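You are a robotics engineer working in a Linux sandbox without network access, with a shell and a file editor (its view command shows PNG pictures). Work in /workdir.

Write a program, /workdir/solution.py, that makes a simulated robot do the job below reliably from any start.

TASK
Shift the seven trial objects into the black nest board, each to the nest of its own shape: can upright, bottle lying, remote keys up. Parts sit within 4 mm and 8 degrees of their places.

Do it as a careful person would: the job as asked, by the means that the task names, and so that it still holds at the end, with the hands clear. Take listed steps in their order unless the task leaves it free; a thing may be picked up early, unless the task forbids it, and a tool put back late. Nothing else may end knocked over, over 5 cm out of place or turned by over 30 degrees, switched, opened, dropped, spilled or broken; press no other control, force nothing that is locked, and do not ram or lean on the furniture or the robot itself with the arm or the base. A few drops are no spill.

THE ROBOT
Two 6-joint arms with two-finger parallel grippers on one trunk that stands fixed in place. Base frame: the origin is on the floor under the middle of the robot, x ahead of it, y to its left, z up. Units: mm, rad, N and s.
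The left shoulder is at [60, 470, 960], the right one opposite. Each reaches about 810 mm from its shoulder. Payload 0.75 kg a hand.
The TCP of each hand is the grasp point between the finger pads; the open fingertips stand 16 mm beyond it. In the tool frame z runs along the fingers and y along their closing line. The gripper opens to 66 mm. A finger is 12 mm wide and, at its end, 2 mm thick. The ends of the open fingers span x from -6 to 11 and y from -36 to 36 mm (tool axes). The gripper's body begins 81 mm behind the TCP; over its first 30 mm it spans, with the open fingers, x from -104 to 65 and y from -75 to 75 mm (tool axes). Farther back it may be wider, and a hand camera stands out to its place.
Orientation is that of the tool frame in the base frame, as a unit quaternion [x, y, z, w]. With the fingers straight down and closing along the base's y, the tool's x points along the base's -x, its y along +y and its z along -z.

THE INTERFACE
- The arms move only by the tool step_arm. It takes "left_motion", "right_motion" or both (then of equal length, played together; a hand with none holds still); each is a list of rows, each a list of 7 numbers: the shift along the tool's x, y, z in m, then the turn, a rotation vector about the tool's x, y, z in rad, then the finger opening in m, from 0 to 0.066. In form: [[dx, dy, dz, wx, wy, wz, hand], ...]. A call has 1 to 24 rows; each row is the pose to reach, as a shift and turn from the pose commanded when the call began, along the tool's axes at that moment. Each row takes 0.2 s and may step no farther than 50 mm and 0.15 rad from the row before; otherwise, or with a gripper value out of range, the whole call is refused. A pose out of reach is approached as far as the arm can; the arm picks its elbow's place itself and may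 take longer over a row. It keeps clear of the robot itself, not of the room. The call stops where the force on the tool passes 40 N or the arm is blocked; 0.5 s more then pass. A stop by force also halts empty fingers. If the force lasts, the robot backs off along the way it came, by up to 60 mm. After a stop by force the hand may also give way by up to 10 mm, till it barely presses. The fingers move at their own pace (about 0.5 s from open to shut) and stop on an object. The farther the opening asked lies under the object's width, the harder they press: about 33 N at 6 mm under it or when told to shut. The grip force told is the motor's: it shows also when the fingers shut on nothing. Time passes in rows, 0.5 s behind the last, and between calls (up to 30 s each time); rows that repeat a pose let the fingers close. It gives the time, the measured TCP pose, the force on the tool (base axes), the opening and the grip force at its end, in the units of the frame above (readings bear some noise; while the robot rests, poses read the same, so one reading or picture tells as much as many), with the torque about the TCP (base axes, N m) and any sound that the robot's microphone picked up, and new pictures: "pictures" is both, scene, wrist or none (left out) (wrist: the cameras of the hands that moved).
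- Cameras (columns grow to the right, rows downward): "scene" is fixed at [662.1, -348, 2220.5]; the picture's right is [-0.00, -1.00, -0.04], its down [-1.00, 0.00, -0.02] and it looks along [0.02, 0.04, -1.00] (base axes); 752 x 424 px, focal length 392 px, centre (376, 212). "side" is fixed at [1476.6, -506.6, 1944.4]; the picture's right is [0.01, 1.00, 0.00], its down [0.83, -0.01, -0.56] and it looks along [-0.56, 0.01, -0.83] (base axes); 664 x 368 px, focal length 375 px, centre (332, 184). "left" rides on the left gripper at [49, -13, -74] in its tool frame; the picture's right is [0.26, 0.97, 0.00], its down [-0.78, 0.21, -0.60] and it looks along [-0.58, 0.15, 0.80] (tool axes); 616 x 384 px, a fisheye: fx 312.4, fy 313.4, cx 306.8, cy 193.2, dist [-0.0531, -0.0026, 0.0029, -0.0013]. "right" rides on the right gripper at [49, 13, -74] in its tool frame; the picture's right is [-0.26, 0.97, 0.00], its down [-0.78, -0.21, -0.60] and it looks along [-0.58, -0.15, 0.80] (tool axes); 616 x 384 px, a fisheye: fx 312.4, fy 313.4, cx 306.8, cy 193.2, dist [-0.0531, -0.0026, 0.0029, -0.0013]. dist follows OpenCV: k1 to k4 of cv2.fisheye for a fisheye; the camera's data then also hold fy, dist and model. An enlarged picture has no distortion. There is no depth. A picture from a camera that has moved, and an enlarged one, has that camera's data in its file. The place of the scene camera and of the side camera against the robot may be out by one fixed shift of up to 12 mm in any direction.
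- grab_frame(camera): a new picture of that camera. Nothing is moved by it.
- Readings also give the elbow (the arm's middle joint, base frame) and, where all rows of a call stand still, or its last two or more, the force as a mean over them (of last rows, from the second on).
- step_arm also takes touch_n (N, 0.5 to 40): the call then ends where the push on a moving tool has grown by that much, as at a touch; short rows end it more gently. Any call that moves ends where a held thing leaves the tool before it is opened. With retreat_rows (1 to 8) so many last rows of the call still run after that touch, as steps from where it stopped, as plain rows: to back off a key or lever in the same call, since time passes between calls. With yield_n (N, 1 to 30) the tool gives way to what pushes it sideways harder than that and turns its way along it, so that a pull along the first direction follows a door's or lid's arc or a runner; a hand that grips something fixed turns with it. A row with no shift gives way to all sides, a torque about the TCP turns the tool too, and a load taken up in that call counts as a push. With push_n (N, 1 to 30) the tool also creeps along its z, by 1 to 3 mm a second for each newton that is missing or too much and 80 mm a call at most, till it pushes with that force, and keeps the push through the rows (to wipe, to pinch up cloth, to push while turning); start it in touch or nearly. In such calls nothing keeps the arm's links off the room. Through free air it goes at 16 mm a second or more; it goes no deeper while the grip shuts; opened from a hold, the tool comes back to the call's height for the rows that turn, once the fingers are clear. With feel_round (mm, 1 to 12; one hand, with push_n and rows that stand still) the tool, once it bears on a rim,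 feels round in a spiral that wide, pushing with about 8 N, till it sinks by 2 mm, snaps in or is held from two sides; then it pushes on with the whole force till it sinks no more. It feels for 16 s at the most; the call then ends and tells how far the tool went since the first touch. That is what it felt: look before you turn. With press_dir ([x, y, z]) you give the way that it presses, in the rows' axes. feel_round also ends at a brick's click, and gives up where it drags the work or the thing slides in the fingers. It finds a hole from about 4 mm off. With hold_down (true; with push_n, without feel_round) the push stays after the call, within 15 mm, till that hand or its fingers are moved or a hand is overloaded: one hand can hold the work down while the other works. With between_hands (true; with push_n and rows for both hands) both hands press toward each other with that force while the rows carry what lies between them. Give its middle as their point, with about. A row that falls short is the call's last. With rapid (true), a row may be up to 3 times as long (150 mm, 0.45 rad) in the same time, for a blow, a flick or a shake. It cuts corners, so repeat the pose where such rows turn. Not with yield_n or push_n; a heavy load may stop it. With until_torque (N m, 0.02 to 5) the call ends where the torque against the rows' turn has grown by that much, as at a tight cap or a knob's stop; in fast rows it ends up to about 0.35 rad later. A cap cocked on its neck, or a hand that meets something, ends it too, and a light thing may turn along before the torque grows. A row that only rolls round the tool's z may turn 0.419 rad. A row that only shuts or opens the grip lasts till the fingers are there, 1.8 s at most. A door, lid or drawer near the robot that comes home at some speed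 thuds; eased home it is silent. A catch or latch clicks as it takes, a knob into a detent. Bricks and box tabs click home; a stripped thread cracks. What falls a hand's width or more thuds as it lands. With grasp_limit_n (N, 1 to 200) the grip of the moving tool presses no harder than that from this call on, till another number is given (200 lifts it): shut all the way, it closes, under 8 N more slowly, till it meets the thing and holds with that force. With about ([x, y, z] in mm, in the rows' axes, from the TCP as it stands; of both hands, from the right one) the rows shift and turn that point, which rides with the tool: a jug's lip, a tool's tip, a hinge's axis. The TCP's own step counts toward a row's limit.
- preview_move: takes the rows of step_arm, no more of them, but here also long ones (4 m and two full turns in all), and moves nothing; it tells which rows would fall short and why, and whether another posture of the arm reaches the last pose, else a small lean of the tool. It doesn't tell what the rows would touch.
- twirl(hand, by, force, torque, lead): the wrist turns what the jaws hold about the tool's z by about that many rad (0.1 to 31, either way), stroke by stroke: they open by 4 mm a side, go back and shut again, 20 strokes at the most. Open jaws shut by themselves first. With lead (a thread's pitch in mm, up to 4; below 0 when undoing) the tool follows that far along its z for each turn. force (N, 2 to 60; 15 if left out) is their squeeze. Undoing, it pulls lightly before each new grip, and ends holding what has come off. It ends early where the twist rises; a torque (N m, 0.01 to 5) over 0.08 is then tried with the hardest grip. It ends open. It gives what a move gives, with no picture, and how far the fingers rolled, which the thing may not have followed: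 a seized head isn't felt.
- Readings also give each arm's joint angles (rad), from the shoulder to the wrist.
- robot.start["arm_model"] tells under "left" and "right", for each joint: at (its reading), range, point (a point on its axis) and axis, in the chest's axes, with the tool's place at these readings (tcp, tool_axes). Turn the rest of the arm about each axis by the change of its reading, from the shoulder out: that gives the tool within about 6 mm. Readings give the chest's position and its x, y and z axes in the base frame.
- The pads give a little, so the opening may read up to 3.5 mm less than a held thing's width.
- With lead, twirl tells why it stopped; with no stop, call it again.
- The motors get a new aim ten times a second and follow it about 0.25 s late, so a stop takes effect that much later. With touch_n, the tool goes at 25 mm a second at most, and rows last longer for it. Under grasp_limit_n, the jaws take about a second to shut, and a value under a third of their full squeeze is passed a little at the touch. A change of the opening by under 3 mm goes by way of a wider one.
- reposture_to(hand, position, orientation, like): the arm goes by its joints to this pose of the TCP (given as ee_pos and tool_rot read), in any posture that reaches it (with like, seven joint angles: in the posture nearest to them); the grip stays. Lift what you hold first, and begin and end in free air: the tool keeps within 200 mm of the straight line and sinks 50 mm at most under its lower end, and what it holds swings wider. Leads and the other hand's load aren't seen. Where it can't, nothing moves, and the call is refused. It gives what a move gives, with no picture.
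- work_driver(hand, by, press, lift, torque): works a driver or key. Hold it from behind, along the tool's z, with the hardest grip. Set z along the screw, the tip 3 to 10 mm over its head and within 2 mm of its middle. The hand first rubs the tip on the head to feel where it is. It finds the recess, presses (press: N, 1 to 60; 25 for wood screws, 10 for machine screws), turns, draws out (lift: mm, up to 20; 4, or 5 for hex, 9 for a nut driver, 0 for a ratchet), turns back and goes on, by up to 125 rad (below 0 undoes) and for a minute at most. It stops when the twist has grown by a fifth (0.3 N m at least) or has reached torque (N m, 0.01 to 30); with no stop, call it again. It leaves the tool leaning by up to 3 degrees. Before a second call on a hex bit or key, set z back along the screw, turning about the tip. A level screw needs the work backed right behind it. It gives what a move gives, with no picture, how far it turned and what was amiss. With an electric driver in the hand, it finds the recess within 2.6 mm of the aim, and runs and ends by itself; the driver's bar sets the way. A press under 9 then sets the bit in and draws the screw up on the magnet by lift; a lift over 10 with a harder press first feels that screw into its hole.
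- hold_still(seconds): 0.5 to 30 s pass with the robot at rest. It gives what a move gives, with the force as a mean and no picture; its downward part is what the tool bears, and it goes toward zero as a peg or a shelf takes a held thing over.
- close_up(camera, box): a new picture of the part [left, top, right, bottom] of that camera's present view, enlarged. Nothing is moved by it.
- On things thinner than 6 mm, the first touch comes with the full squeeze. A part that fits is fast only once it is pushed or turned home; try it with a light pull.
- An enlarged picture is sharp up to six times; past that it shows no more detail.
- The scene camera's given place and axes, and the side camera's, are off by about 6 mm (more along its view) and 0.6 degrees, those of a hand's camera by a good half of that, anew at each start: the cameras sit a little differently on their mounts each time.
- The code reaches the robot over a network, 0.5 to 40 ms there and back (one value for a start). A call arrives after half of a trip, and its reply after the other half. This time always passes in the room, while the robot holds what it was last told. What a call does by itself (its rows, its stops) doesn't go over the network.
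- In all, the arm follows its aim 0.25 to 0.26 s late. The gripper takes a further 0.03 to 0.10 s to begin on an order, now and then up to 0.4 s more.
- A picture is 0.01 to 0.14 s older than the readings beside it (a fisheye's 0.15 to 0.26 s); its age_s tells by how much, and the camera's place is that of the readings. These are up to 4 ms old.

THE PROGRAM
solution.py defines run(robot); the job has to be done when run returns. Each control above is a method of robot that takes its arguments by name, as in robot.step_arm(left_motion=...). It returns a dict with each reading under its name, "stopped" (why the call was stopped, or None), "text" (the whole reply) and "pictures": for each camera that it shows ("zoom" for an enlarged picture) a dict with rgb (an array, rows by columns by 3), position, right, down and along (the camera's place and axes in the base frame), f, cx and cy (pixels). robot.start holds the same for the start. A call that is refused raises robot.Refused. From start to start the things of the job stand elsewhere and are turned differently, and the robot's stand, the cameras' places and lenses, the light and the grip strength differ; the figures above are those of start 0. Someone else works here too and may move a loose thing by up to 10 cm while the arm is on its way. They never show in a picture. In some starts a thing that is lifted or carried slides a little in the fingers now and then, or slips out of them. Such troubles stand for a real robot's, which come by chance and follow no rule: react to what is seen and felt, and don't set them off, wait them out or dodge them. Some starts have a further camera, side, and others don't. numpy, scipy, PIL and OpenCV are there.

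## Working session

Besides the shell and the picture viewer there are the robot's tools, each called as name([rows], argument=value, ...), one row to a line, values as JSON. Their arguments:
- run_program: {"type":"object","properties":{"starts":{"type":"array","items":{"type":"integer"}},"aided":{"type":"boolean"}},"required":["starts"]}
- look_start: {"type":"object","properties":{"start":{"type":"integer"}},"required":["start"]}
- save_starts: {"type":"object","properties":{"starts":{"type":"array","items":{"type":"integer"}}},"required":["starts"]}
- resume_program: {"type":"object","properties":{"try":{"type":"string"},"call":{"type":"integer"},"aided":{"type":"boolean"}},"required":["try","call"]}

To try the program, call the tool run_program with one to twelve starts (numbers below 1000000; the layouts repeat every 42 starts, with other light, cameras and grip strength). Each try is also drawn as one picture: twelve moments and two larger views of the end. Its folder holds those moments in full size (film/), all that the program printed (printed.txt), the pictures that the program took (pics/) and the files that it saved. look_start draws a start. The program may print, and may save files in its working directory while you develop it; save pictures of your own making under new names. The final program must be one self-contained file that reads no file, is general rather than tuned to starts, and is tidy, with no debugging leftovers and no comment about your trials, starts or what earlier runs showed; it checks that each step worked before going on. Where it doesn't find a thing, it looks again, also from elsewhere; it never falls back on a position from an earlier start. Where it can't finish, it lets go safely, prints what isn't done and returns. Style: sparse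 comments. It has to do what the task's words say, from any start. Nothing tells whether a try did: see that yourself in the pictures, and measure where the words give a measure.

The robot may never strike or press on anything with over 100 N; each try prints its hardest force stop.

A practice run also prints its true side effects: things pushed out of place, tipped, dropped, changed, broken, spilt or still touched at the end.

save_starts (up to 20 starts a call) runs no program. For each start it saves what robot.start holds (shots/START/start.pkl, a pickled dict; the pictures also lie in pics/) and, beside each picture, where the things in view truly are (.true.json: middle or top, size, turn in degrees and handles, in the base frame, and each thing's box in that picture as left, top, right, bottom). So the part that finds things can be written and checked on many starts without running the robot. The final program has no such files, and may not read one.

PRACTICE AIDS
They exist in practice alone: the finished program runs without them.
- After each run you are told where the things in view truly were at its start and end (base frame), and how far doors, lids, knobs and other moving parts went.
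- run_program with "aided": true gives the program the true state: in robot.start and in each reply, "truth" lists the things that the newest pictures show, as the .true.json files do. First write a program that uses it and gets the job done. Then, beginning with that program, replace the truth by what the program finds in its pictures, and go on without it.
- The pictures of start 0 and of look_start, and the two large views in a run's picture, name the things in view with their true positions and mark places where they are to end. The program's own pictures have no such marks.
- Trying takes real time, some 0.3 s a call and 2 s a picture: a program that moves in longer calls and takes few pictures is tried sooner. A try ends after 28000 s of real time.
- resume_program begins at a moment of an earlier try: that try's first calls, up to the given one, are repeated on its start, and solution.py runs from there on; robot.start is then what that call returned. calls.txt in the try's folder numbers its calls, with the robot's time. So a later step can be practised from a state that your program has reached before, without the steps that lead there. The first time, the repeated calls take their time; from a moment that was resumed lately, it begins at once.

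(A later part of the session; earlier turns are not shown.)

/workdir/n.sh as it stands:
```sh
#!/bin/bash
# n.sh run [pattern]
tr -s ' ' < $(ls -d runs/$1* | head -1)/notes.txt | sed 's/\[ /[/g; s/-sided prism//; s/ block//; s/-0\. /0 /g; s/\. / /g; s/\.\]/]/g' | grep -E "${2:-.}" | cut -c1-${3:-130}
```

run_program(starts=[47,63,65,66,67,68,69,70], aided=true)

```text
start 47: the program ran to its end; ended at 588 s after 328 calls; force stops 0; side effects: none; picture: runs/028_start47/film.png
truly, at the start (base frame, mm): mini can middle [359.0, 68.0, 794.0], turned -59.0 degrees; mini bottle middle [403.0, 142.0, 768.0], turned -179.0 degrees; mini remote middle [557.0, 76.0, 759.0], turned 115.0 degrees; wooden cube middle [529.0, -24.0, 767.0], turned -39.0 degrees; three-sided prism middle [460.0, 50.0, 768.0], turned -51.0 degrees; six-sided prism middle [393.0, -41.0, 771.0], turned 119.0 degrees; oval block middle [600.0, -33.0, 765.0], turned 29.0 degrees; wooden peg middle [593.0, -120.0, 793.0], turned -90.0 degrees; peg board middle [595.0, -180.0, 764.0], turned -88.0 degrees; wooden peg middle [660.0, -178.0, 785.0], turned -90.0 degrees; wooden peg middle [667.0, -238.0, 785.0], turned -90.0 degrees; turntable run button middle [688.0, -55.0, 790.0], slid to -0.0 (shut 0.0, open 2.0); tennis ball middle [642.0, -372.0, 787.0], turned -116.0 degrees; small grey tray middle [642.0, -372.0, 761.0], turned -116.0 degrees; letter block middle [755.0, -195.0, 767.0], turned -78.0 degrees
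truly, at the end (base frame, mm): mini can middle [387.0, -337.0, 800.0], turned -111.0 degrees; mini bottle middle [482.0, -146.0, 774.0], turned 96.0 degrees; mini remote middle [483.0, -295.0, 765.0], turned -90.0 degrees; wooden cube middle [389.0, -271.0, 773.0], turned -179.0 degrees; three-sided prism middle [380.0, -220.0, 774.0], turned 150.0 degrees; six-sided prism middle [387.0, -161.0, 777.0], turned -31.0 degrees; oval block middle [387.0, -101.0, 771.0], turned -89.0 degrees
truly, parts that move: turntable run button slides from 0 (shut) to 2 (open) mm: -0 at the start, -0 to -0 on the way, -0 at the end; turntable platter turns from 0 (shut) to 360 (open) degrees: 0 at the start, 0 to 0 on the way, 0 at the end
All seven objects are in their nests.

start 63: the program ran to its end; ended at 468 s after 272 calls; force stops 0; side effects: none; picture: runs/028_start63/film.png
truly, at the start (base frame, mm): mini can middle [405.0, 13.0, 794.0], turned -90.0 degrees; mini bottle middle [299.0, 197.0, 768.0], turned -164.0 degrees; mini remote middle [459.0, 189.0, 759.0], turned -64.0 degrees; wooden cube middle [283.0, 13.0, 767.0], turned 90.0 degrees; three-sided prism middle [338.0, 99.0, 768.0], turned -107.0 degrees; six-sided prism middle [256.0, 101.0, 771.0], turned -117.0 degrees; oval block middle [484.0, 17.0, 765.0], turned 87.0 degrees; wooden peg middle [493.0, -70.0, 793.0], turned -90.0 degrees; peg board middle [495.0, -130.0, 764.0], turned -88.0 degrees; wooden peg middle [560.0, -128.0, 785.0], turned -90.0 degrees; wooden peg middle [567.0, -188.0, 785.0], turned -90.0 degrees; turntable run button middle [588.0, -5.0, 790.0], slid to -0.0 (shut 0.0, open 2.0); tennis ball middle [525.0, -321.0, 787.0], turned -110.0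 degrees; small grey tray middle [525.0, -321.0, 761.0], turned -110.0 degrees; letter block middle [655.0, -145.0, 767.0], turned -78.0 degrees; letter block middle [690.0, -200.0, 767.0], turned -55.0 degrees
truly, at the end (base frame, mm): mini can middle [288.0, -287.0, 800.0], turned -104.0 degrees; mini bottle middle [381.0, -94.0, 774.0], turned 96.0 degrees; mini remote middle [381.0, -245.0, 765.0], turned -89.0 degrees; wooden cube middle [289.0, -221.0, 773.0], turned 180.0 degrees; three-sided prism middle [287.0, -167.0, 774.0], turned -90.0 degrees; six-sided prism middle [287.0, -110.0, 777.0], turned -30.0 degrees; oval block middle [288.0, -52.0, 771.0], turned -90.0 degrees; tennis ball middle [525.0, -321.0, 787.0], turned -110.0 degrees; small grey tray middle [525.0, -321.0, 761.0], turned -110.0 degrees
truly, parts that move: turntable run button slides from 0 (shut) to 2 (open) mm: -0 at the start, -0 to -0 on the way, -0 at the end; turntable platter turns from 0 (shut) to 360 (open) degrees: 0 at the start, 0 to 0 on the way, 0 at the end
All seven objects are in their nests.

start 65: the program ran to its end; ended at 640 s after 370 calls; force stops 0; side effects: none; picture: runs/028_start65/film.png
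truly, at the start (base frame, mm): mini can middle [275.0, 33.0, 794.0], turned -155.0 degrees; mini bottle middle [293.0, 158.0, 768.0], turned -176.0 degrees; mini remote middle [430.0, 144.0, 759.0], turned -150.0 degrees; wooden cube middle [308.0, -34.0, 767.0], turned 0.0 degrees; three-sided prism middle [417.0, 60.0, 768.0], turned -121.0 degrees; six-sided prism middle [236.0, -43.0, 771.0], turned 62.0 degrees; oval block middle [417.0, -13.0, 765.0], turned -17.0 degrees; wooden peg middle [493.0, -120.0, 793.0], turned -90.0 degrees; peg board middle [495.0, -180.0, 764.0], turned -88.0 degrees; wooden peg middle [560.0, -178.0, 785.0], turned -90.0 degrees; wooden peg middle [567.0, -238.0, 785.0], turned -90.0 degrees; turntable run button middle [588.0, -55.0, 790.0], slid to -0.0 (shut 0.0, open 2.0); tennis ball middle [530.0, -403.0, 787.0], turned -71.0 degrees; letter block middle [655.0, -195.0, 767.0], turned -78.0 degrees; small grey tray middle [530.0, -403.0, 761.0], turned -71.0 degrees
truly, at the end (base frame, mm): mini can middle [289.0, -335.0, 800.0], turned -173.0 degrees; mini bottle middle [382.0, -144.0, 774.0], turned 95.0 degrees; mini remote middle [382.0, -295.0, 765.0], turned -89.0 degrees; wooden cube middle [289.0, -273.0, 773.0], turned 0.0 degrees; three-sided prism middle [287.0, -217.0, 774.0], turned -90.0 degrees; six-sided prism middle [289.0, -161.0, 777.0], turned 30.0 degrees; oval block middle [287.0, -102.0, 771.0], turned -88.0 degrees; tennis ball middle [530.0, -403.0, 787.0], turned -71.0 degrees; small grey tray middle [530.0, -403.0, 761.0], turned -71.0 degrees
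truly, parts that move: turntable run button slides from 0 (shut) to 2 (open) mm: -0 at the start, -0 to -0 on the way, -0 at the end; turntable platter turns from 0 (shut) to 360 (open) degrees: 0 at the start, 0 to 0 on the way, 0 at the end
Setback: stopped in row 4 (right hand): the held thing left the tool; the commanded pose is now the measured one
Setback: the remote has slipped out
Setback: stopped in row 1 (right hand): the held thing left the tool; the commanded pose is now the measured one
Setback: stopped in row 10 (right hand): the held thing left the tool; the commanded pose is now the measured one
All seven objects are in their nests.

start 66: the program ran to its end; ended at 525 s after 299 calls; force stops 0; side effects: none; picture: runs/028_start66/film.png
truly, at the start (base frame, mm): mini can middle [311.0, 3.0, 794.0], turned -46.0 degrees; mini bottle middle [352.0, 95.0, 768.0], turned 173.0 degrees; mini remote middle [465.0, 106.0, 759.0], turned -67.0 degrees; wooden cube middle [485.0, -62.0, 767.0], turned -36.0 degrees; three-sided prism middle [401.0, -92.0, 768.0], turned 146.0 degrees; six-sided prism middle [300.0, -70.0, 771.0], turned -174.0 degrees; oval block middle [551.0, 78.0, 765.0], turned -81.0 degrees; wooden peg middle [543.0, -170.0, 793.0], turned -90.0 degrees; peg board middle [545.0, -230.0, 764.0], turned -88.0 degrees; wooden peg middle [610.0, -228.0, 785.0], turned -90.0 degrees; turntable run button middle [638.0, -105.0, 790.0], slid to -0.0 (shut 0.0, open 2.0); wooden peg middle [617.0, -288.0, 785.0], turned -90.0 degrees; tennis ball middle [532.0, -472.0, 787.0], turned -99.0 degrees
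truly, at the end (base frame, mm): mini can middle [338.0, -386.0, 800.0], turned -91.0 degrees; mini bottle middle [431.0, -196.0, 774.0], turned 96.0 degrees; mini remote middle [431.0, -345.0, 765.0], turned -90.0 degrees; wooden cube middle [338.0, -322.0, 773.0], turned -180.0 degrees; three-sided prism middle [330.0, -270.0, 774.0], turned 150.0 degrees; six-sided prism middle [339.0, -211.0, 777.0], turned -151.0 degrees; oval block middle [337.0, -153.0, 771.0], turned 90.0 degrees; tennis ball middle [532.0, -472.0, 787.0], turned -99.0 degrees; small grey tray middle [532.0, -472.0, 761.0], turned -99.0 degrees
truly, parts that move: turntable run button slides from 0 (shut) to 2 (open) mm: -0 at the start, -0 to -0 on the way, -0 at the end; turntable platter turns from 0 (shut) to 360 (open) degrees: 0 at the start, 0 to 0 on the way, 0 at the end
All seven objects are in their nests.

start 67: the program ran to its end; ended at 417 s after 242 calls; force stops 0; side effects: none; picture: runs/028_start67/film.png
truly, at the start (base frame, mm): mini can middle [413.0, -76.0, 794.0], turned 118.0 degrees; mini bottle middle [353.0, 89.0, 768.0], turned 179.0 degrees; mini remote middle [509.0, 96.0, 759.0], turned -173.0 degrees; wooden cube middle [489.0, -90.0, 767.0], turned -102.0 degrees; three-sided prism middle [375.0, 2.0, 768.0], turned -52.0 degrees; six-sided prism middle [447.0, 25.0, 771.0], turned -21.0 degrees; oval block middle [539.0, -7.0, 765.0], turned -58.0 degrees; wooden peg middle [543.0, -170.0, 793.0], turned -90.0 degrees; peg board middle [545.0, -230.0, 764.0], turned -88.0 degrees; wooden peg middle [610.0, -228.0, 785.0], turned -90.0 degrees; wooden peg middle [617.0, -288.0, 785.0], turned -90.0 degrees; turntable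 run button middle [638.0, -105.0, 790.0], slid to -0.0 (shut 0.0, open 2.0); tennis ball middle [525.0, -481.0, 787.0], turned -55.0 degrees; small grey tray middle [525.0, -481.0, 761.0], turned -55.0 degrees; letter block middle [705.0, -245.0, 767.0], turned -78.0 degrees
truly, at the end (base frame, mm): mini can middle [337.0, -387.0, 800.0], turned 79.0 degrees; mini bottle middle [433.0, -195.0, 774.0], turned 96.0 degrees; mini remote middle [431.0, -346.0, 765.0], turned -90.0 degrees; wooden cube middle [339.0, -322.0, 773.0], turned 180.0 degrees; three-sided prism middle [328.0, -261.0, 774.0], turned 30.0 degrees; six-sided prism middle [337.0, -210.0, 777.0], turned 150.0 degrees; oval block middle [339.0, -151.0, 771.0], turned 90.0 degrees; tennis ball middle [525.0, -481.0, 787.0], turned -55.0 degrees; small grey tray middle [525.0, -481.0, 761.0], turned -55.0 degrees
truly, parts that move: turntable run button slides from 0 (shut) to 2 (open) mm: -0 at the start, -0 to -0 on the way, -0 at the end; turntable platter turns from 0 (shut) to 360 (open) degrees: 0 at the start, 0 to 0 on the way, 0 at the end
All seven objects are in their nests.

start 68: the program ran to its end; ended at 453 s after 268 calls; force stops 0; side effects: none; picture: runs/028_start68/film.png
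truly, at the start (base frame, mm): mini can middle [243.0, 101.0, 794.0], turned -163.0 degrees; mini bottle middle [291.0, 200.0, 768.0], turned 167.0 degrees; mini remote middle [440.0, 177.0, 759.0], turned 163.0 degrees; wooden cube middle [336.0, 106.0, 767.0], turned -149.0 degrees; three-sided prism middle [259.0, 22.0, 768.0], turned -113.0 degrees; six-sided prism middle [348.0, 39.0, 771.0], turned -82.0 degrees; oval block middle [438.0, 34.0, 765.0], turned -14.0 degrees; wooden peg middle [493.0, -70.0, 793.0], turned -90.0 degrees; peg board middle [495.0, -130.0, 764.0], turned -88.0 degrees; tennis ball middle [499.0, -294.0, 787.0], turned -79.0 degrees; wooden peg middle [560.0, -128.0, 785.0], turned -90.0 degrees; wooden peg middle [567.0, -188.0, 785.0], turned -90.0 degrees; small grey tray middle [499.0, -294.0, 761.0], turned -79.0 degrees; turntable run button middle [588.0, -5.0, 790.0], slid to -0.0 (shut 0.0, open 2.0); letter block middle [655.0, -145.0, 767.0], turned -78.0 degrees; letter block middle [690.0, -200.0, 767.0], turned -55.0 degrees
truly, at the end (base frame, mm): mini can middle [290.0, -284.0, 800.0], turned -89.0 degrees; mini bottle middle [384.0, -94.0, 774.0], turned 96.0 degrees; mini remote middle [382.0, -245.0, 765.0], turned -90.0 degrees; wooden cube middle [289.0, -222.0, 773.0], turned 90.0 degrees; three-sided prism middle [279.0, -173.0, 774.0], turned 150.0 degrees; six-sided prism middle [287.0, -111.0, 777.0], turned -91.0 degrees; oval block middle [287.0, -52.0, 771.0], turned 88.0 degrees; tennis ball middle [499.0, -294.0, 787.0], turned -79.0 degrees; small grey tray middle [499.0, -294.0, 761.0], turned -79.0 degrees
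truly, parts that move: turntable run button slides from 0 (shut) to 2 (open) mm: -0 at the start, -0 to -0 on the way, -0 at the end; turntable platter turns from 0 (shut) to 360 (open) degrees: 0 at the start, 0 to 0 on the way, 0 at the end
All seven objects are in their nests.

start 69: the program ran to its end; ended at 397 s after 241 calls; force stops 0; side effects: none; picture: runs/028_start69/film.png
truly, at the start (base frame, mm): mini can middle [385.0, -88.0, 794.0], turned -177.0 degrees; mini bottle middle [369.0, 61.0, 768.0], turned 179.0 degrees; mini remote middle [514.0, 30.0, 759.0], turned 179.0 degrees; wooden cube middle [481.0, -86.0, 767.0], turned 159.0 degrees; three-sided prism middle [339.0, -13.0, 768.0], turned -61.0 degrees; six-sided prism middle [300.0, -83.0, 771.0], turned 67.0 degrees; oval block middle [556.0, -66.0, 765.0], turned 152.0 degrees; wooden peg middle [543.0, -170.0, 793.0], turned -90.0 degrees; peg board middle [545.0, -230.0, 764.0], turned -88.0 degrees; wooden peg middle [610.0, -228.0, 785.0], turned -90.0 degrees; wooden peg middle [617.0, -288.0, 785.0], turned -90.0 degrees; tennis ball middle [552.0, -406.0, 787.0], turned -99.0 degrees; turntable run button middle [638.0, -105.0, 790.0], slid to -0.0 (shut 0.0, open 2.0); small grey tray middle [552.0, -406.0, 761.0], turned -99.0 degrees; letter block middle [705.0, -245.0, 767.0], turned -78.0 degrees
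truly, at the end (base frame, mm): mini can middle [337.0, -386.0, 800.0], turned 152.0 degrees; mini bottle middle [431.0, -194.0, 774.0], turned 96.0 degrees; mini remote middle [431.0, -345.0, 765.0], turned -90.0 degrees; wooden cube middle [339.0, -321.0, 773.0], turned 0.0 degrees; three-sided prism middle [337.0, -267.0, 774.0], turned -90.0 degrees; six-sided prism middle [337.0, -210.0, 777.0], turned 90.0 degrees; oval block middle [338.0, -152.0, 771.0], turned 90.0 degrees; tennis ball middle [552.0, -406.0, 787.0], turned -99.0 degrees; small grey tray middle [552.0, -406.0, 761.0], turned -99.0 degrees
truly, parts that move: turntable run button slides from 0 (shut) to 2 (open) mm: -0 at the start, -0 to -0 on the way, -0 at the end; turntable platter turns from 0 (shut) to 360 (open) degrees: 0 at the start, 0 to 0 on the way, 0 at the end
All seven objects are in their nests.

start 70: the program ran to its end; ended at 1206 s after 463 calls; force stops 0; side effects: none; picture: runs/028_start70/film.png
truly, at the start (base frame, mm): mini can middle [384.0, 15.0, 794.0], turned -118.0 degrees; mini bottle middle [403.0, 152.0, 768.0], turned 169.0 degrees; mini remote middle [551.0, 120.0, 759.0], turned 87.0 degrees; wooden cube middle [517.0, -12.0, 767.0], turned 68.0 degrees; three-sided prism middle [456.0, 43.0, 768.0], turned -84.0 degrees; six-sided prism middle [454.0, -40.0, 771.0], turned 177.0 degrees; oval block middle [495.0, 152.0, 765.0], turned -11.0 degrees; wooden peg middle [593.0, -120.0, 793.0], turned -90.0 degrees; peg board middle [595.0, -180.0, 764.0], turned -88.0 degrees; wooden peg middle [660.0, -178.0, 785.0], turned -90.0 degrees
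truly, at the end (base frame, mm): mini can middle [414.0, -355.0, 791.0], turned -86.0 degrees; mini bottle middle [482.0, -146.0, 774.0], turned 95.0 degrees; mini remote middle [482.0, -295.0, 765.0], turned -89.0 degrees; wooden cube middle [388.0, -272.0, 773.0], turned -90.0 degrees; three-sided prism middle [379.0, -221.0, 774.0], turned 150.0 degrees; six-sided prism middle [389.0, -159.0, 777.0], turned -150.0 degrees; oval block middle [388.0, -102.0, 771.0], turned -90.0 degrees
truly, parts that move: turntable run button slides from 0 (shut) to 2 (open) mm: -0 at the start, -0 to -0 on the way, -0 at the end; turntable platter turns from 0 (shut) to 360 (open) degrees: 0 at the start, 0 to 0 on the way, 0 at the end
Setback: stopped in row 10 (right hand): the held thing left the tool; the commanded pose is now the measured one
Setback: the can is not where it was
Setback: the can is not where it was
Setback: the can is not where it was
Setback: the can is not where it was
Setback: the can is not where it was
Setback: the can is not where it was
Not in their nests: can
```

```bash
cd /workdir && ls && ./n.sh 028_start70 'PLAN|TROUBLE|found can|missing|located' 220 | tail -60
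```

```text
arm_err.py
arm_err2.py
arm_obs.pkl
ba2.py
ba_board.py
ba_finger.py
ba_obj.py
ba_obj2.py
ba_objs.pkl
ba_views.pkl
board_params.pkl
build.py
can_far.py
can_lid.py
can_prof.py
can_ring.py
can_top.py
can_try.py
can_v.py
check.py
collect1.py
cover.py
cover2.py
crop.py
dev.py
devlog.py
e1.py
e2.py
e_tip.py
e_tip2.py
e_tip3.py
edit.py
ev.py
held.pkl
jl.py
kin.py
lag1.py
lag2.py
layouts.pkl
mkheld.py
mkset.py
mont.py
mounts.pkl
mountset.pkl
mshow.py
n.sh
pics
plan_all.txt
plan_b.txt
r_held.py
r_states.py
rect.py
rel.py
replay.py
runs
set.pkl
shots
show.py
show_obj.py
side_obj.py
solution.py
src
src_015
src_017
src_018
src_027
start0
survey.py
t1.py
t2.py
t3.py
t4.py
t5.py
t6.py
t7.py
t8.py
t_find.py
t_held.py
t_plan.py
tr.py
tune_obj.py
v
x_drop.py
x_prec.py
x_rel.py
x_tiptest.py
x_topple.py
344 missing []
344 PLAN can right 5.91 True [-40.3 14.8]
348 located right False [0.2 -0.6 -0.4 -0.1 -0.1 0 ] boa 25/1.00 cub 69/1.00 thr 24/1.00 can 273/0.44
348 TROUBLE the can is not where it was
355 located right True [-9.7 13.2 2.7 -3.8 -2.9 5.4] boa 249/0.80 rem 108/0.97 bot 74/0.96
357 located right False [-0.5 0 -1.3 0.1 -0.2 0 ] boa 267/0.84 cub 40/1.00 thr 39/0.87 six 39/0.77 rem 107/0.98 bot 81/0.95
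357 found can 0.83 0.00 [-14.9 -136 37.1] [-1 0.1 0 ] 6.00
357 missing []
357 PLAN three right 0.11 True [-6 -1.4]
360 located right False [-0.1 -0.7 -0.8 -0.1 -0.3 -0.1] boa 164/0.99 cub 61/1.00 thr 36/0.94 six 53/0.85 ova 43/0.98 rem 53/1.00 bot 32/0.94
362 located right False [0.1 0.3 0.3 0 0 0.1] boa 122/1.00 cub 86/1.00 thr 59/1.00 six 72/0.89 ova 47/1.00 bot 24/0.92
362 PLAN can right 5.92 True [-40.9 12.1]
365 located right False [-1.3 -0.5 0.3 -0.1 -0.1 0.1] boa 27/0.96 cub 63/1.00 thr 17/1.00 can 293/0.48
365 TROUBLE the can is not where it was
371 located right False [0.5 -0.3 -0.3 -0.1 -0.2 0 ] boa 175/0.84 cub 54/1.00 thr 57/0.93 six 46/0.80 rem 98/0.99
373 located right False [0.1 0.2 0.3 0.1 -0.1 -0.1] boa 287/0.80 cub 41/1.00 thr 38/0.95 six 41/0.88 rem 113/0.97 bot 81/0.93
373 found can 0.77 0.00 [-15.5 -136.2 37.2] [-1 0 0] 6.00
373 missing []
373 PLAN can right 5.34 True [-40.8 12.7]
377 located right False [0 0 0.4 0 -0.1 0 ] boa 26/1.00 cub 62/1.00 thr 17/1.00 can 302/0.47
377 TROUBLE the can is not where it was
383 located right False [-0.4 0 -0.4 -0.1 0 0 ] boa 177/0.86 cub 54/0.96 thr 57/0.96 six 44/0.84 rem 99/0.99
385 located right False [0.1 0.2 -0.2 0.1 0 0 ] boa 272/0.81 cub 41/1.00 thr 38/0.95 six 39/0.82 rem 111/0.97 bot 81/0.93
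385 found can 0.80 0.00 [-15.6 -136.2 37.3] [-1 0.1 0 ] 6.00
385 missing []
385 PLAN can right 4.98 True [-35.2 11.3]
389 located right False [0.7 0.2 0.7 -0.3 -0.1 0.3] boa 33/0.91 cub 68/0.91 thr 20/1.00 rem 20/0.95 can 270/0.45
389 TROUBLE the can is not where it was
396 located right True [-10.9 12 3 -3.7 -2.9 5.4] boa 249/0.80 rem 108/0.97 bot 74/0.96
398 located right False [-0.6 -0.3 -1.6 -0.1 -0.2 0 ] boa 264/0.83 cub 40/1.00 thr 39/0.92 six 41/0.78 rem 102/0.97 bot 81/0.98
398 found can 0.82 0.00 [-15 -136 37.5] [-0.9 0.4 0 ] 6.00
398 missing []
398 PLAN three right 0.09 True [0 1.6]
401 located right False [0.1 -0.7 -0.4 0.1 -0.3 0 ] boa 200/1.00 cub 76/1.00 thr 35/0.91 six 53/0.89 ova 44/0.95 rem 52/1.00 bot 21/1.00
403 located right False [0.1 -0.7 -0.6 0 0.1 0 ] boa 108/1.00 cub 107/1.00 thr 59/1.00 six 58/0.83 ova 48/1.00 rem 16/1.00 bot 24/0.92
406 located right False [-0.8 1.1 -0.2 -0.1 -0.2 0.1] boa 218/0.98 cub 34/1.00 thr 56/0.98 six 50/0.84 ova 38/0.87 rem 108/0.99 can 185/0.83
408 located right False [0.8 0.3 0.3 0.1 -0.1 0 ] boa 249/0.98 cub 45/1.00 thr 44/1.00 six 46/0.96 ova 41/1.00 rem 118/1.00 bot 94/0.96 can 50/0.94
413 located right False [0.2 -0.4 0.4 -0.1 0 0 ] boa 177/0.82 cub 53/1.00 thr 57/0.96 six 45/0.91 rem 98/0.99
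413 found can 0.84 0.00 [-14.9 -134.2 36.2] [-0.9 0.4 0.1] 6.00
413 missing []
415 located right False [0.3 -0.5 -0.3 0 -0.1 0 ] boa 211/0.98 cub 48/1.00 thr 56/0.88 six 45/0.84 ova 30/0.87 rem 109/0.98 can 183/0.82
417 located right False [-0.6 0.2 -0.5 0 0.1 0 ] boa 251/0.99 cub 45/1.00 thr 44/1.00 six 28/1.00 ova 41/1.00 rem 115/1.00 bot 94/0.97 can 39/0.87
423 located right True [-9 13.9 3.6 -3.8 -2.8 5.4] boa 249/0.78 rem 108/0.97 bot 74/0.97
425 located right False [-0.7 0.1 -1.3 0 -0.2 0.1] boa 251/0.84 cub 39/1.00 thr 39/0.82 six 40/0.78 rem 94/1.00 bot 80/0.99
425 found can 0.80 0.00 [-15 -135.8 37.3] [-0.9 0.4 0 ] 6.00
425 missing []
425 PLAN three right 0.11 True [-6 -1.1]
428 located right False [-0.4 -1.2 -1.4 0 -0.3 -0.1] boa 186/0.99 cub 62/1.00 thr 35/0.94 six 53/0.89 ova 43/0.98 rem 43/1.00 bot 30/0.90
430 located right False [0.4 -0.5 0.4 0 0 0 ] boa 87/0.99 cub 113/0.97 thr 59/1.00 six 78/0.87 ova 47/1.00 rem 16/1.00 bot 26/0.92
433 located right False [-0.7 1.1 0.1 -0.1 -0.2 0.2] boa 215/0.99 cub 53/1.00 thr 56/0.88 six 50/0.84 ova 35/0.86 rem 108/0.99 can 185/0.80
435 located right False [-0.1 -0.3 -1.1 0.1 0 -0.1] boa 250/0.99 cub 43/1.00 thr 44/1.00 six 54/0.78 ova 43/1.00 rem 118/1.00 bot 87/0.98 can 64/0.86
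440 located right False [0.3 -0.5 1 -0.1 -0.1 0 ] boa 177/0.83 cub 53/0.96 thr 57/0.93 six 45/0.82 rem 98/0.99
442 located right False [-0.4 0.3 -0.4 0.1 0.1 0 ] boa 269/0.81 cub 41/1.00 thr 37/0.97 six 39/0.82 rem 113/0.97 bot 80/0.94
445 not located left 38/0.42 16/0.75
448 located right False [0.7 0 -0.3 -0.1 0.1 0 ] boa 194/0.99 thr 35/1.00 six 33/1.00 ova 26/1.00 bot 107/0.96
451 not located left 2/1.00
454 located right False [-0.5 0.1 0.2 0 -0.1 0 ] boa 153/0.81 cub 42/0.95 rem 102/0.98
458 missing ['can']
460 located right False [0.3 -0.1 0.4 0 -0.1 0 ] boa 255/0.85 cub 48/1.00 thr 56/0.89 six 49/0.84 ova 32/0.84 rem 112/0.96
462 located right False [-0.5 0.1 -0.4 0 0.1 0 ] boa 256/0.98 cub 43/1.00 thr 44/1.00 six 48/0.88 ova 41/1.00 rem 121/0.99 bot 93/0.97
```

```bash
cd /workdir && cat src/g_table.py
```

```text
from f_plan import *
# ---------------------------------------------------------------- what is where

REACHED = np.array([(x, y, TABLE) for x in (190, 720) for y in (-500, 330)])
STRAY = 125.0
FIXED_DOUBT = spread(8, 8, 10, 0.012, 0.012, 0.012)


class Setback(Exception):
    """Something is not as expected; the table has to be looked over again."""


class Thing:
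    """A trial object: its pose if known, where it was last, and how often it has given trouble."""

    def __init__(self, shape):
        self.shape, self.name = shape, shape.name
        self.pose = self.doubt = self.last = None
        self.seated, self.refuted, self.tries = False, False, 0

    def lose(self, refuted=False):
        """Forgets the pose; refuted means that a close look has shown it not to be there."""
        self.last = self.last if self.pose is None else self.pose[:3, 3]
        self.pose, self.seated, self.refuted = None, False, refuted


class Table:
    """Keeps track of the board and the things by the fixed cameras and those on the hands."""

    def __init__(self, robot):
        self.robot = robot
        self.arms = [Arm(robot, 'left'), Arm(robot, 'right')]
        self.things = [Thing(shape) for shape in SHAPES]
        self.board, self.cameras, self.finds = None, {}, 0
        self.arm, self.load, self.held = self.arms[1], None, None

    def standing(self, but=None):
        return [t for t in self.things if t.pose is not None and t is not self.load and t is not but]

    def relief(self, but=None):
        fixed = [MOUNTING] + [place(self.board, body) for body in BEHIND_BOARD + [BOARD.corners]]
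        return Relief(fixed + [place(t.pose, t.shape.corners) for t in self.standing(but)])

    def scenery(self, but=None):
        return [Item(BOARD, self.board)] + [Item(t.shape, t.pose, t.doubt) for t in self.standing(but)]

    def sits(self, shape, pose):
        """Whether a pose is that of the shape in its nest."""
        nest, foot = nest_of(shape, self.board), shape.corners.min(0) * Z
        pose = min(pose @ shape.turns, key=lambda turned: norm(twist_to(nest, turned)[3:]))
        turn = 0.8 * angle(pose[:3, 2], Z) if shape.name == 'can' else norm(twist_to(nest, pose)[3:])
        note('sits', shape.name, place(pose, foot) - place(nest, foot), turn / DEG)
        return norm(place(pose, foot) - place(nest, foot)) < 3.2 and turn < 6 * DEG

    def use(self, arm):
        """Parks the other arm, or both."""
        for other in sorted(self.arms, key=lambda other: other is not self.arm):
            if other is not arm:
                other.park()
        self.arm = arm or self.arm

    def search(self, view, things, askew=False):
        """Looks for things in a view, first where they were; returns those that it does not show."""
        missing = []
        for thing in things:
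            shape, others = thing.shape, self.scenery(thing)
            before, bar = 0.0, 0.0
            if thing.pose is not None:
                old = appraise(view, Item(shape, thing.pose, thing.doubt + flat_doubt(1.5, 1.5)), others, 4, 3, 2, 1)
                before, bar = old.merit, max(old.match + 0.15, shape.fair + 0.12 * (old.seen < 25 or thing.seated))
            new = find_shape(view, shape, self.board, others, askew) if before < shape.fair and bar < 1 else None
            if new and new.merit > bar and (thing.pose is None or norm((new.pose - thing.pose)[:3, 3]) < STRAY):
                thing.pose, thing.seated = new.pose, new.doubt is SEATED_DOUBT
                doubt = flat_doubt(2, 3) if new.doubt[2, 2] < 1 else loose_doubt(3, 5)
                thing.doubt = SEATED_DOUBT if thing.seated else doubt
                self.finds += 1
                note('found', thing.name, new.merit, before, place(inverse(self.board), new.pose[:3, 3]), new.pose[2, :3], new.doubt[2, 2] ** 0.5)
            elif before < 0.77 * shape.fair:
                missing.append(thing)
        return missing

    # -- fixed cameras

    def fixed_view(self, camera, area):
        picture = self.robot.start['pictures'][camera]
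        whole = View(picture, self.cameras.get(camera, camera_pose(picture)))
        flat = np.clip(whole.project(np.r_[area, area + 60 * Z]), 0, whole.size)
        low, high = flat.min(0), flat.max(0)
        if (high - low).min() < 20:
            low, high = (0, 0), whole.size
        zoom = self.robot.close_up(camera=camera, box=[int(v) for v in (*low, *high)])
        return View(zoom['pictures']['zoom'], whole.pose)

    def scan(self, things, areas, askew=False):
        """Looks for things with the fixed cameras; returns those that they do not show."""
        for camera in [name for name in ('scene', 'side') if name in self.robot.start['pictures']]:
            if camera not in self.cameras:
                view = self.fixed_view(camera, REACHED)
                board, _ = find_board(view, FIXED_DOUBT)
                if board is not None:
                    self.board = board if self.board is None else self.board
                    self.cameras[camera] = self.board @ inverse(board) @ view.pose
                    note('board', camera, board[:3, 3], heading(board[:3, 0]) / DEG)
            for area in areas:
                if things and camera in self.cameras:
                    things = self.search(self.fixed_view(camera, place(self.board, at_height(area, 0))), things, askew)
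        return things

    def glance(self):
        """Notes things that have been moved, as far as the arms leave them in sight."""
        things = [thing for thing in self.standing() if not thing.seated]
        if things and 'scene' in self.cameras:
            self.search(self.fixed_view('scene', place(self.board, at_height(AREAS[0], 0))), things)

    # -- hand cameras

    def locate(self, view, roughly=False):
        """Fits the board and the things to a hand's picture and corrects the arm and the things by it.

        Returns the picture placed in the base frame, and whether enough in it was recognised.
        """
        arm, things = self.arm, self.standing()
        doubt = arm.camera_doubt()
        view = arm.placed(view, [(self.load.shape.solid, inverse(arm.mount) @ self.held.pose)] if self.load else [])
        best, most = None, 150 if roughly else 30
        for widely in (False, True)[roughly:]:
            trial, items = view.moved(view.pose, view.screens), self.scenery()
            if roughly:
                marks = [(place(self.board, point), colour) for point, colour in NEST_MARKS]
                aim_roughly(trial, marks + [(t.pose[:3, 3], t.shape.colour) for t in things if t.name != 'remote'])
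            if widely:
                doubt = doubt + spread(2.5, 2.5, 2.5, 0.01, 0.01, 0.01)
                fit(trial, [Item(item.shape, item.pose) for item in items], (36, 28, 20, 14), doubt)
            fit(trial, items, (14, 10, 6), doubt)
            good = [item for item in items if item.seen > 15 and item.match > item.shape.fair - 0.05 + 0.1 * widely]
            support = sum(item.seen * item.match for item in good)
            if support > most and (roughly or not widely or items[0] in good):
                best, most = (trial, items, good, doubt), 1.08 * support
                if items[0].match > 0.88 or items[0].seen < 40:
                    break
        if best is None:
            note('not located', arm.name, *['%d/%.2f' % (item.seen, item.match) for item in items if item.seen])
            return view, False
        view, items, good, doubt = best
        left = fit(view, good, (5, 4, 3), doubt, [item for item in items if item not in good])
        note('located', arm.name, view is trial and widely, twist_to(arm.tool, view.pose @ inverse(arm.mount)) * [1, 1, 1, 1 / DEG, 1 / DEG, 1 / DEG], *['%s %d/%.2f' % (getattr(m.shape, 'name', 'board')[:3], m.seen, m.match) for m in items if m.seen > 15])
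        arm.learn(view.pose, left)
        for thing, item in zip(things, items[1:]):
            if item in good:
                thing.pose, thing.doubt = item.pose, (item.error + item.doubt) / 2 + flat_doubt(0.3, 0.3) / 4
        return view, True

    def overview(self, point, arm=None):
        """A hand's picture of a point of the table from high up, or None; on first use this calibrates the arm."""
        self.use(arm or min(self.arms, key=lambda arm: norm(point - arm.shoulder)))
        arm = self.arm
        way = (point - arm.shoulder) * [1, 1, 0]
        rot = rot_z(heading(way)) @ rot_y(np.pi - 8 * DEG)
        pose = frame(np.r_[(point - 45 * way / norm(way))[:2], TABLE + 190], rot)
        arm.clear()
        arm.opening = OPEN
        arm.sweep(arm.joints_for(pose)[0])
        view = arm.snap()
        if self.board is None:
            self.board, _ = find_board(arm.placed(view), arm.camera_doubt())
        for roughly in (False, True)[not arm.located:] if self.board is not None else ():
            placed, known = self.locate(view, roughly)
            if known:
                return placed
        return None

    def survey(self):
        """Finds the board and all things, with the fixed cameras and then, if need be, from the hands."""
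        self.use(None)
        missing = [thing for thing in self.scan(self.things, AREAS[:1]) if not thing.seated]
        missing += [thing for thing in self.standing() if thing.refuted and norm(thing.pose[:3, 3] - thing.last) < 8]
        for thing in missing:
            thing.lose()
        points = [np.array([x, y, TABLE]) for x, y in ((380, -200), (400, 120), (440, -60), (500, 170), (330, -330))]
        for point in [thing.last for thing in missing if thing.last is not None][:2] + points:
            view = self.overview(point) if missing else None
            missing = self.search(view, missing, True) if view else missing
        if missing:
            self.use(None)
            missing = self.scan(missing, AREAS, True)
        note('missing', [thing.name for thing in missing])

    def prepare(self, arm):
        """Makes an arm ready for close work."""
        self.use(arm)
        for x, y in ((0, 170), (-20, 100), (20, 230), (-40, 30)):
            if not (arm.calibrated and arm.located):
                view = self.overview(place(self.board, [x, y + 30 * arm.side, 0]), arm)
                if view:
                    self.search(view, self.standing())
        if not (arm.calibrated and arm.located):
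            raise Setback('the hand camera does not recognise the table')
        if not arm.synced:
            arm.clear()
            arm.posture(arm.q)

    def sight(self, thing):
        """Takes a hand's picture and tells whether it shows a thing; the others in it are checked as well."""
        view, _ = self.locate(self.arm.snap())
        shown = not self.search(view, [thing], True)
        self.search(view, [other for other in self.standing(thing) if not other.seated])
        if shown:
            thing.seated = self.sits(thing.shape, thing.pose)
        elif len(visible(view, Item(thing.shape, thing.pose), self.scenery(thing))) > 25:
            thing.tries += 1
            thing.lose(refuted=True)
            raise Setback('the %s is not where it was' % thing.name)
        return shown

    def review(self):
        """Looks over the filled board from a hand; tells whether all things are in their nests."""
        unseen = self.standing()
        for x, y in ((0, -70), (0, 70), (-40, -130), (40, 130)):
            view = self.overview(place(self.board, [x, y, 0]), self.arms[1]) if unseen or x == 0 else None
            if view:
                missing = self.search(view, self.standing(), True)
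                unseen = [thing for thing in unseen if thing in missing]
        for thing in unseen:
            thing.lose(refuted=True)
        for thing in self.standing():
            thing.seated = self.sits(thing.shape, thing.pose)
        return all(thing.seated for thing in self.things)

    def forget(self):
        """Starts afresh with all that has been measured."""
        self.board, self.cameras = None, {}
        for thing in self.things:
            thing.lose()
        for arm in self.arms:
            arm.error, arm.doubt, arm.calibrated = np.zeros(15), ARM_DOUBT, False
```

```bash
cd /workdir && cat src/e_find.py
```

```text
from d_arm import *
# ---------------------------------------------------------------- finding things

NEST_MARKS = [(pose[:3, 3], colour) for _, pose, colour in BOARD.nests.values() if colour != BRIGHT]
BARE_BOARD = np.array([(x, y, BOARD_TOP) for x in (5, 80) for y in range(-130, 131, 52)])
# Where the things may be, in the board's frame: beside the board, and on or round it.
AREAS = [np.array([(x0, y0), (x1, y0), (x1, y1), (x0, y1)], float)
         for x0, x1, y0, y1 in ((-150, 225, 125, 455), (-150, 140, -230, 180))]
# Height of the lowest point, tilts tried and handicap: on the table, and in or on something.
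LIES = [(TABLE, (0,), 0.0), (TABLE + 8, (0, 0.4), 0.08)]
GRIPPED_DOUBT = spread(1.8, 1.2, 1.8, 1.5 * DEG, 2 * DEG, 1.5 * DEG)
SWUNG_DOUBT = spread(4, 1.2, 4, 3 * DEG, 7 * DEG, 3 * DEG)
SEATED_DOUBT = spread(1.2, 1.2, 0.7, DEG, DEG, 1.8 * DEG)


def flat_doubt(mm, degrees):
    return spread(mm, mm, 0.2, 0.003, 0.003, degrees * DEG)


def loose_doubt(mm, degrees):
    return spread(mm, mm, mm, degrees * DEG, degrees * DEG, degrees * DEG)


def heading(v):
    return np.arctan2(v[1], v[0])


def reaches_for(view, point, *mm):
    return [max(2.4, r * view.f / norm(point - view.eye)) for r in mm]


def nest_of(shape, board):
    return board @ BOARD.nests[shape.name][1] @ shape.resting(0 * Z, np.eye(3))


def find_board(view, camera_doubt):
    """The board, by pairs of its coloured nests; the view's pose is corrected on it."""
    blobs = {}
    for _, colour in NEST_MARKS:
        points, areas = view.blobs(colour, TABLE + 10)
        blobs[colour] = points[(areas > 120) & (areas < 5000)][:25]
    guesses = []
    for (a, first), (b, second) in itertools.combinations(NEST_MARKS, 2):
        for p, q in itertools.product(blobs[first], blobs[second]):
            if norm(a - b) > 100 and abs(norm(p - q) / norm(a - b) - 1) < 0.12:
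                rot = rot_z(heading(q - p) - heading(b - a))
                guesses.append(frame([*((p + q - rot @ (a + b)) / 2)[:2], TABLE], rot))

    def likeness(pose):
        dark = view.tint(place(pose, BARE_BOARD), DARK) > 0.6
        return sum(view.tint(place(pose, [point]), colour)[0] for point, colour in NEST_MARKS) + 3 * dark.mean()

    for pose in sorted(guesses, key=likeness, reverse=True)[:4]:
        board, view.pose = Item(BOARD, pose, flat_doubt(20, 6)), view.prior
        left = fit(view, [board], reaches_for(view, pose[:3, 3], 14, 10, 6, 4, 3, 2, 1.5), camera_doubt)
        if board.match > 0.5 and board.seen > 100:
            return board.pose, left
    view.pose = view.prior
    return None, None


def agreement(view, item, others, reach):
    samples = visible(view, item, others)
    if len(samples) < 12:
        return 0.0
    offset, found = view.edges(samples, reach)
    return (found * np.exp(-(offset / reach) ** 2)).mean()


class Patch:
    """A coarse grid over part of a view that tells, for each cell, of edges in eight directions and of a colour."""

    HALF, SHIFT = 66, 18

    def __init__(self, view, point, colour):
        self.view, self.middle = view, view.project(point)
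        self.pitch = max(1.0, 1.5 * view.f / ((point - view.eye) @ view.pose[:3, 2]))
        steps = np.arange(-3 * self.HALF - 1, 3 * self.HALF + 2) * self.pitch / 3
        rgb = view.read(self.middle + np.stack(np.meshgrid(steps, steps), -1))
        rgb = cv2.resize(rgb, (2 * self.HALF + 1,) * 2, interpolation=cv2.INTER_AREA)
        down, right = np.gradient(rgb / 0.05, axis=(0, 1)) / (norm(rgb)[..., None] + 0.15)
        total = np.hypot(norm(down), norm(right)) + 1e-6
        maps = [norm(right * np.cos(a) + down * np.sin(a)) for a in np.arange(8) * np.pi / 8]
        maps = [cv2.dilate(np.minimum(m, 1) * (m / total) ** 6, np.ones((3, 3))) for m in maps]
        maps = [np.pad(cv2.GaussianBlur(m, (0, 0), 0.8), self.SHIFT) for m in maps + [tints(rgb)[..., colour]]]
        self.windows = np.lib.stride_tricks.sliding_window_view(np.float32(maps), (2 * self.SHIFT + 1,) * 2, (1, 2))

    def mean(self, layers, points):
        cells = (self.view.project(points) - self.middle) / self.pitch + self.HALF + 0.5
        x, y = np.clip(cells, 0, 2 * self.HALF).astype(int).T
        return self.windows[layers, y, x].mean(0)

    def slide(self, shape, pose, others):
        """How well a shape can be made to suit the patch by a level shift, and its pose then."""
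        samples = visible(self.view, Item(shape, pose), others)
        if len(samples) < 15:
            return 0.0, pose
        samples = samples[::len(samples) // 100 + 1]
        directions = np.round(np.arctan2(samples[:, 4], samples[:, 3]) * 8 / np.pi).astype(int) % 8
        score = self.mean(directions, samples[:, :3]) + 0.3 * shape.solidly * self.mean(8, place(pose, shape.core))
        shift = (np.array(np.unravel_index(score.argmax(), score.shape)[::-1]) - self.SHIFT) * self.pitch
        middle = self.view.ground(self.view.project(pose[None, :3, 3]) + shift, pose[2, 3])[0]
        return score.max(), frame(middle, pose[:3, :3])


def appraise(view, item, others, *mm):
    """Fits a shape and gives it a merit: the share of its edges that the picture bears out, less for a wrong colour."""
    fit(view, [item], reaches_for(view, item.pose[:3, 3], *mm), others=others)
    core = place(item.pose, item.shape.core)
    core = core[in_sight(view, core, item, [other for other in others if other.shape is not BOARD])]
    colour = view.tint(core, item.shape.colour).mean() if item.shape.solidly and len(core) else 1
    item.merit = item.match * min(1, 0.3 + 1.3 * colour) * min(1, item.seen / 25)
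    return item


def fit_round(view, shape, pixel, floor, tilts, others):
    """The best fits of a shape whose colour shows at a pixel and whose lowest point is at about a given height."""
    patch, guesses = Patch(view, view.ground(pixel, floor + 25)[0], shape.colour), []
    for rot in np.vstack([shape.attitudes(tilt) for tilt in tilts]):
        pose = shape.resting(floor * Z, rot)
        mark = place(pose, shape.core.mean(0))
        guesses.append(patch.slide(shape, shifted(pose, view.ground(pixel, mark[2])[0] - mark), others))
    guesses.sort(key=lambda guess: -guess[0])
    doubt = flat_doubt(8, 12) if floor == TABLE else loose_doubt(6, 12)
    items = [Item(shape, pose, doubt) for _, pose in guesses[:4 * len(tilts)]]
    return [appraise(view, item, others, 5, 4, 3, 2, 1.3, 0.9) for item in items]


def off_limits(points, board):
    return np.min([beyond(area, place(inverse(board), points)[..., :2]) for area in AREAS], 0)


def has_room(item, board, others):
    points = place(item.pose, np.vstack([item.shape.corners * k for k in (1, 0.6, 0.2)]))
    inside = [-other.shape.solid.gap(other.pose, points).min() for other in others]
    return max([BOARD.sunk(place(inverse(board), points)), off_limits(item.pose[:3, 3], board), *inside]) < 4


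def find_shape(view, shape, board, others, askew=True):
    """The best fit of a shape in its nest or round the patches of its colour, on the table or else askew, or None."""
    points, areas = view.blobs(shape.colour, place(shape.resting(TABLE * Z, np.eye(3)), shape.core.mean(0))[2])
    likely = (off_limits(points, board) < 20) & (areas > 25) & (areas < shape.area)
    pixels = [view.project(point[None]) for point in points[likely][np.argsort(-areas[likely])[:6]]]
    nests = {name: (place(board, pose[:3, 3]), agreement(view, Item(Board([name]), board), others[1:], 3))
             for name, (_, pose, colour) in BOARD.nests.items() if colour == shape.colour or name == shape.name}
    best, bar = None, shape.fair
    seated = appraise(view, Item(shape, nest_of(shape, board), SEATED_DOUBT), others, 3, 2, 1.3, 0.9)
    if seated.merit > max(bar, nests[shape.name][1] + 0.1):
        best, bar = seated, seated.merit
    for (floor, tilts, handicap), pixel in itertools.product(LIES[:1 + askew], pixels):
        near = [looks for nest, looks in nests.values() if norm(view.ground(pixel, nest[2] + 5) - nest) < 16]
        empty = max(near, default=0)
        if max(bar + handicap, empty) < shape.fair + 0.2:
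            for item in fit_round(view, shape, pixel, floor, tilts, others):
                score = item.merit - handicap - 0.07 * (shape.uprightness(item.pose).max() < 0.7)
                if score > bar and item.merit > empty and has_room(item, board, others[1:]):
                    best, bar = item, score
    return best


def fit_held(view, held, usual, down, others=()):
    """Where a held shape sits in the tool's frame: as before, unless a slid or swung pose suits clearly better."""
    def moved(slide, swing, doubt):
        pose = frame(PAD + slide * down, rot_y(swing * DEG)) @ frame(-PAD) @ held.prior
        return Item(held.shape, pose, doubt + np.pad(9 * np.outer(down, down), (0, 3)))

    def fitted(item, reach):
        fit(view, [item], np.geomspace(reach, 3, 6), others=others)
        return item

    def score(item):
        change = twist_to(held.prior, item.pose)
        handicap = min(0.2, 0.03 + 0.012 * norm(change[:3]) + 0.8 * norm(change[3:])) * (item is not held)
        return item.match * min(1, 1.5 * item.seen / max(held.seen, 1)) - handicap

    fit(view, [held], (4, 3), others=others)
    found = [held]
    if held.match < usual - 0.05:
        for first, reach in ((-4, 8), (-6, 18)):
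            found += [fitted(moved(slide, 0, GRIPPED_DOUBT), reach) for slide in range(first, 25, 4)]
    if max(item.match for item in found) < usual - 0.12:
        swung = [moved(slide, side * swing, SWUNG_DOUBT)
                 for slide in range(0, 21, 4) for side in (1, -1) for swing in (5, 13, 22, 32, 45)]
        found += [fitted(item, 18) for item in sorted(swung, key=lambda item: -agreement(view, item, others, 12))[:8]]
    return max(found, key=score)


def aim_roughly(view, marks):
    """Turns the view's camera till the coloured marks fall on their colours."""
    sweep = np.arange(-10, 10.1, 1.0) * DEG
    turns = Rotation.from_rotvec(list(itertools.product(sweep, sweep, sweep[::4]))).as_matrix()
    layers = cv2.GaussianBlur(view.layers[..., :4], (0, 0), 4), cv2.GaussianBlur(view.layers[..., 4:], (0, 0), 4)
    layers, scores = np.dstack(layers), np.zeros(len(turns))
    for point, colour in marks:
        local = (point - view.eye) @ view.pose[:3, :3] @ turns
        flat = view.middle + view.f * local[:, :2] / np.maximum(local[:, 2:], 1)
        inside = view.shows(flat)
        scores[inside] += layers[flat[inside, 1].astype(int), flat[inside, 0].astype(int), colour]
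    view.pose = view.pose @ frame(rot=turns[(scores - 2 * (3 - np.trace(turns, axis1=1, axis2=2))).argmax()])
```

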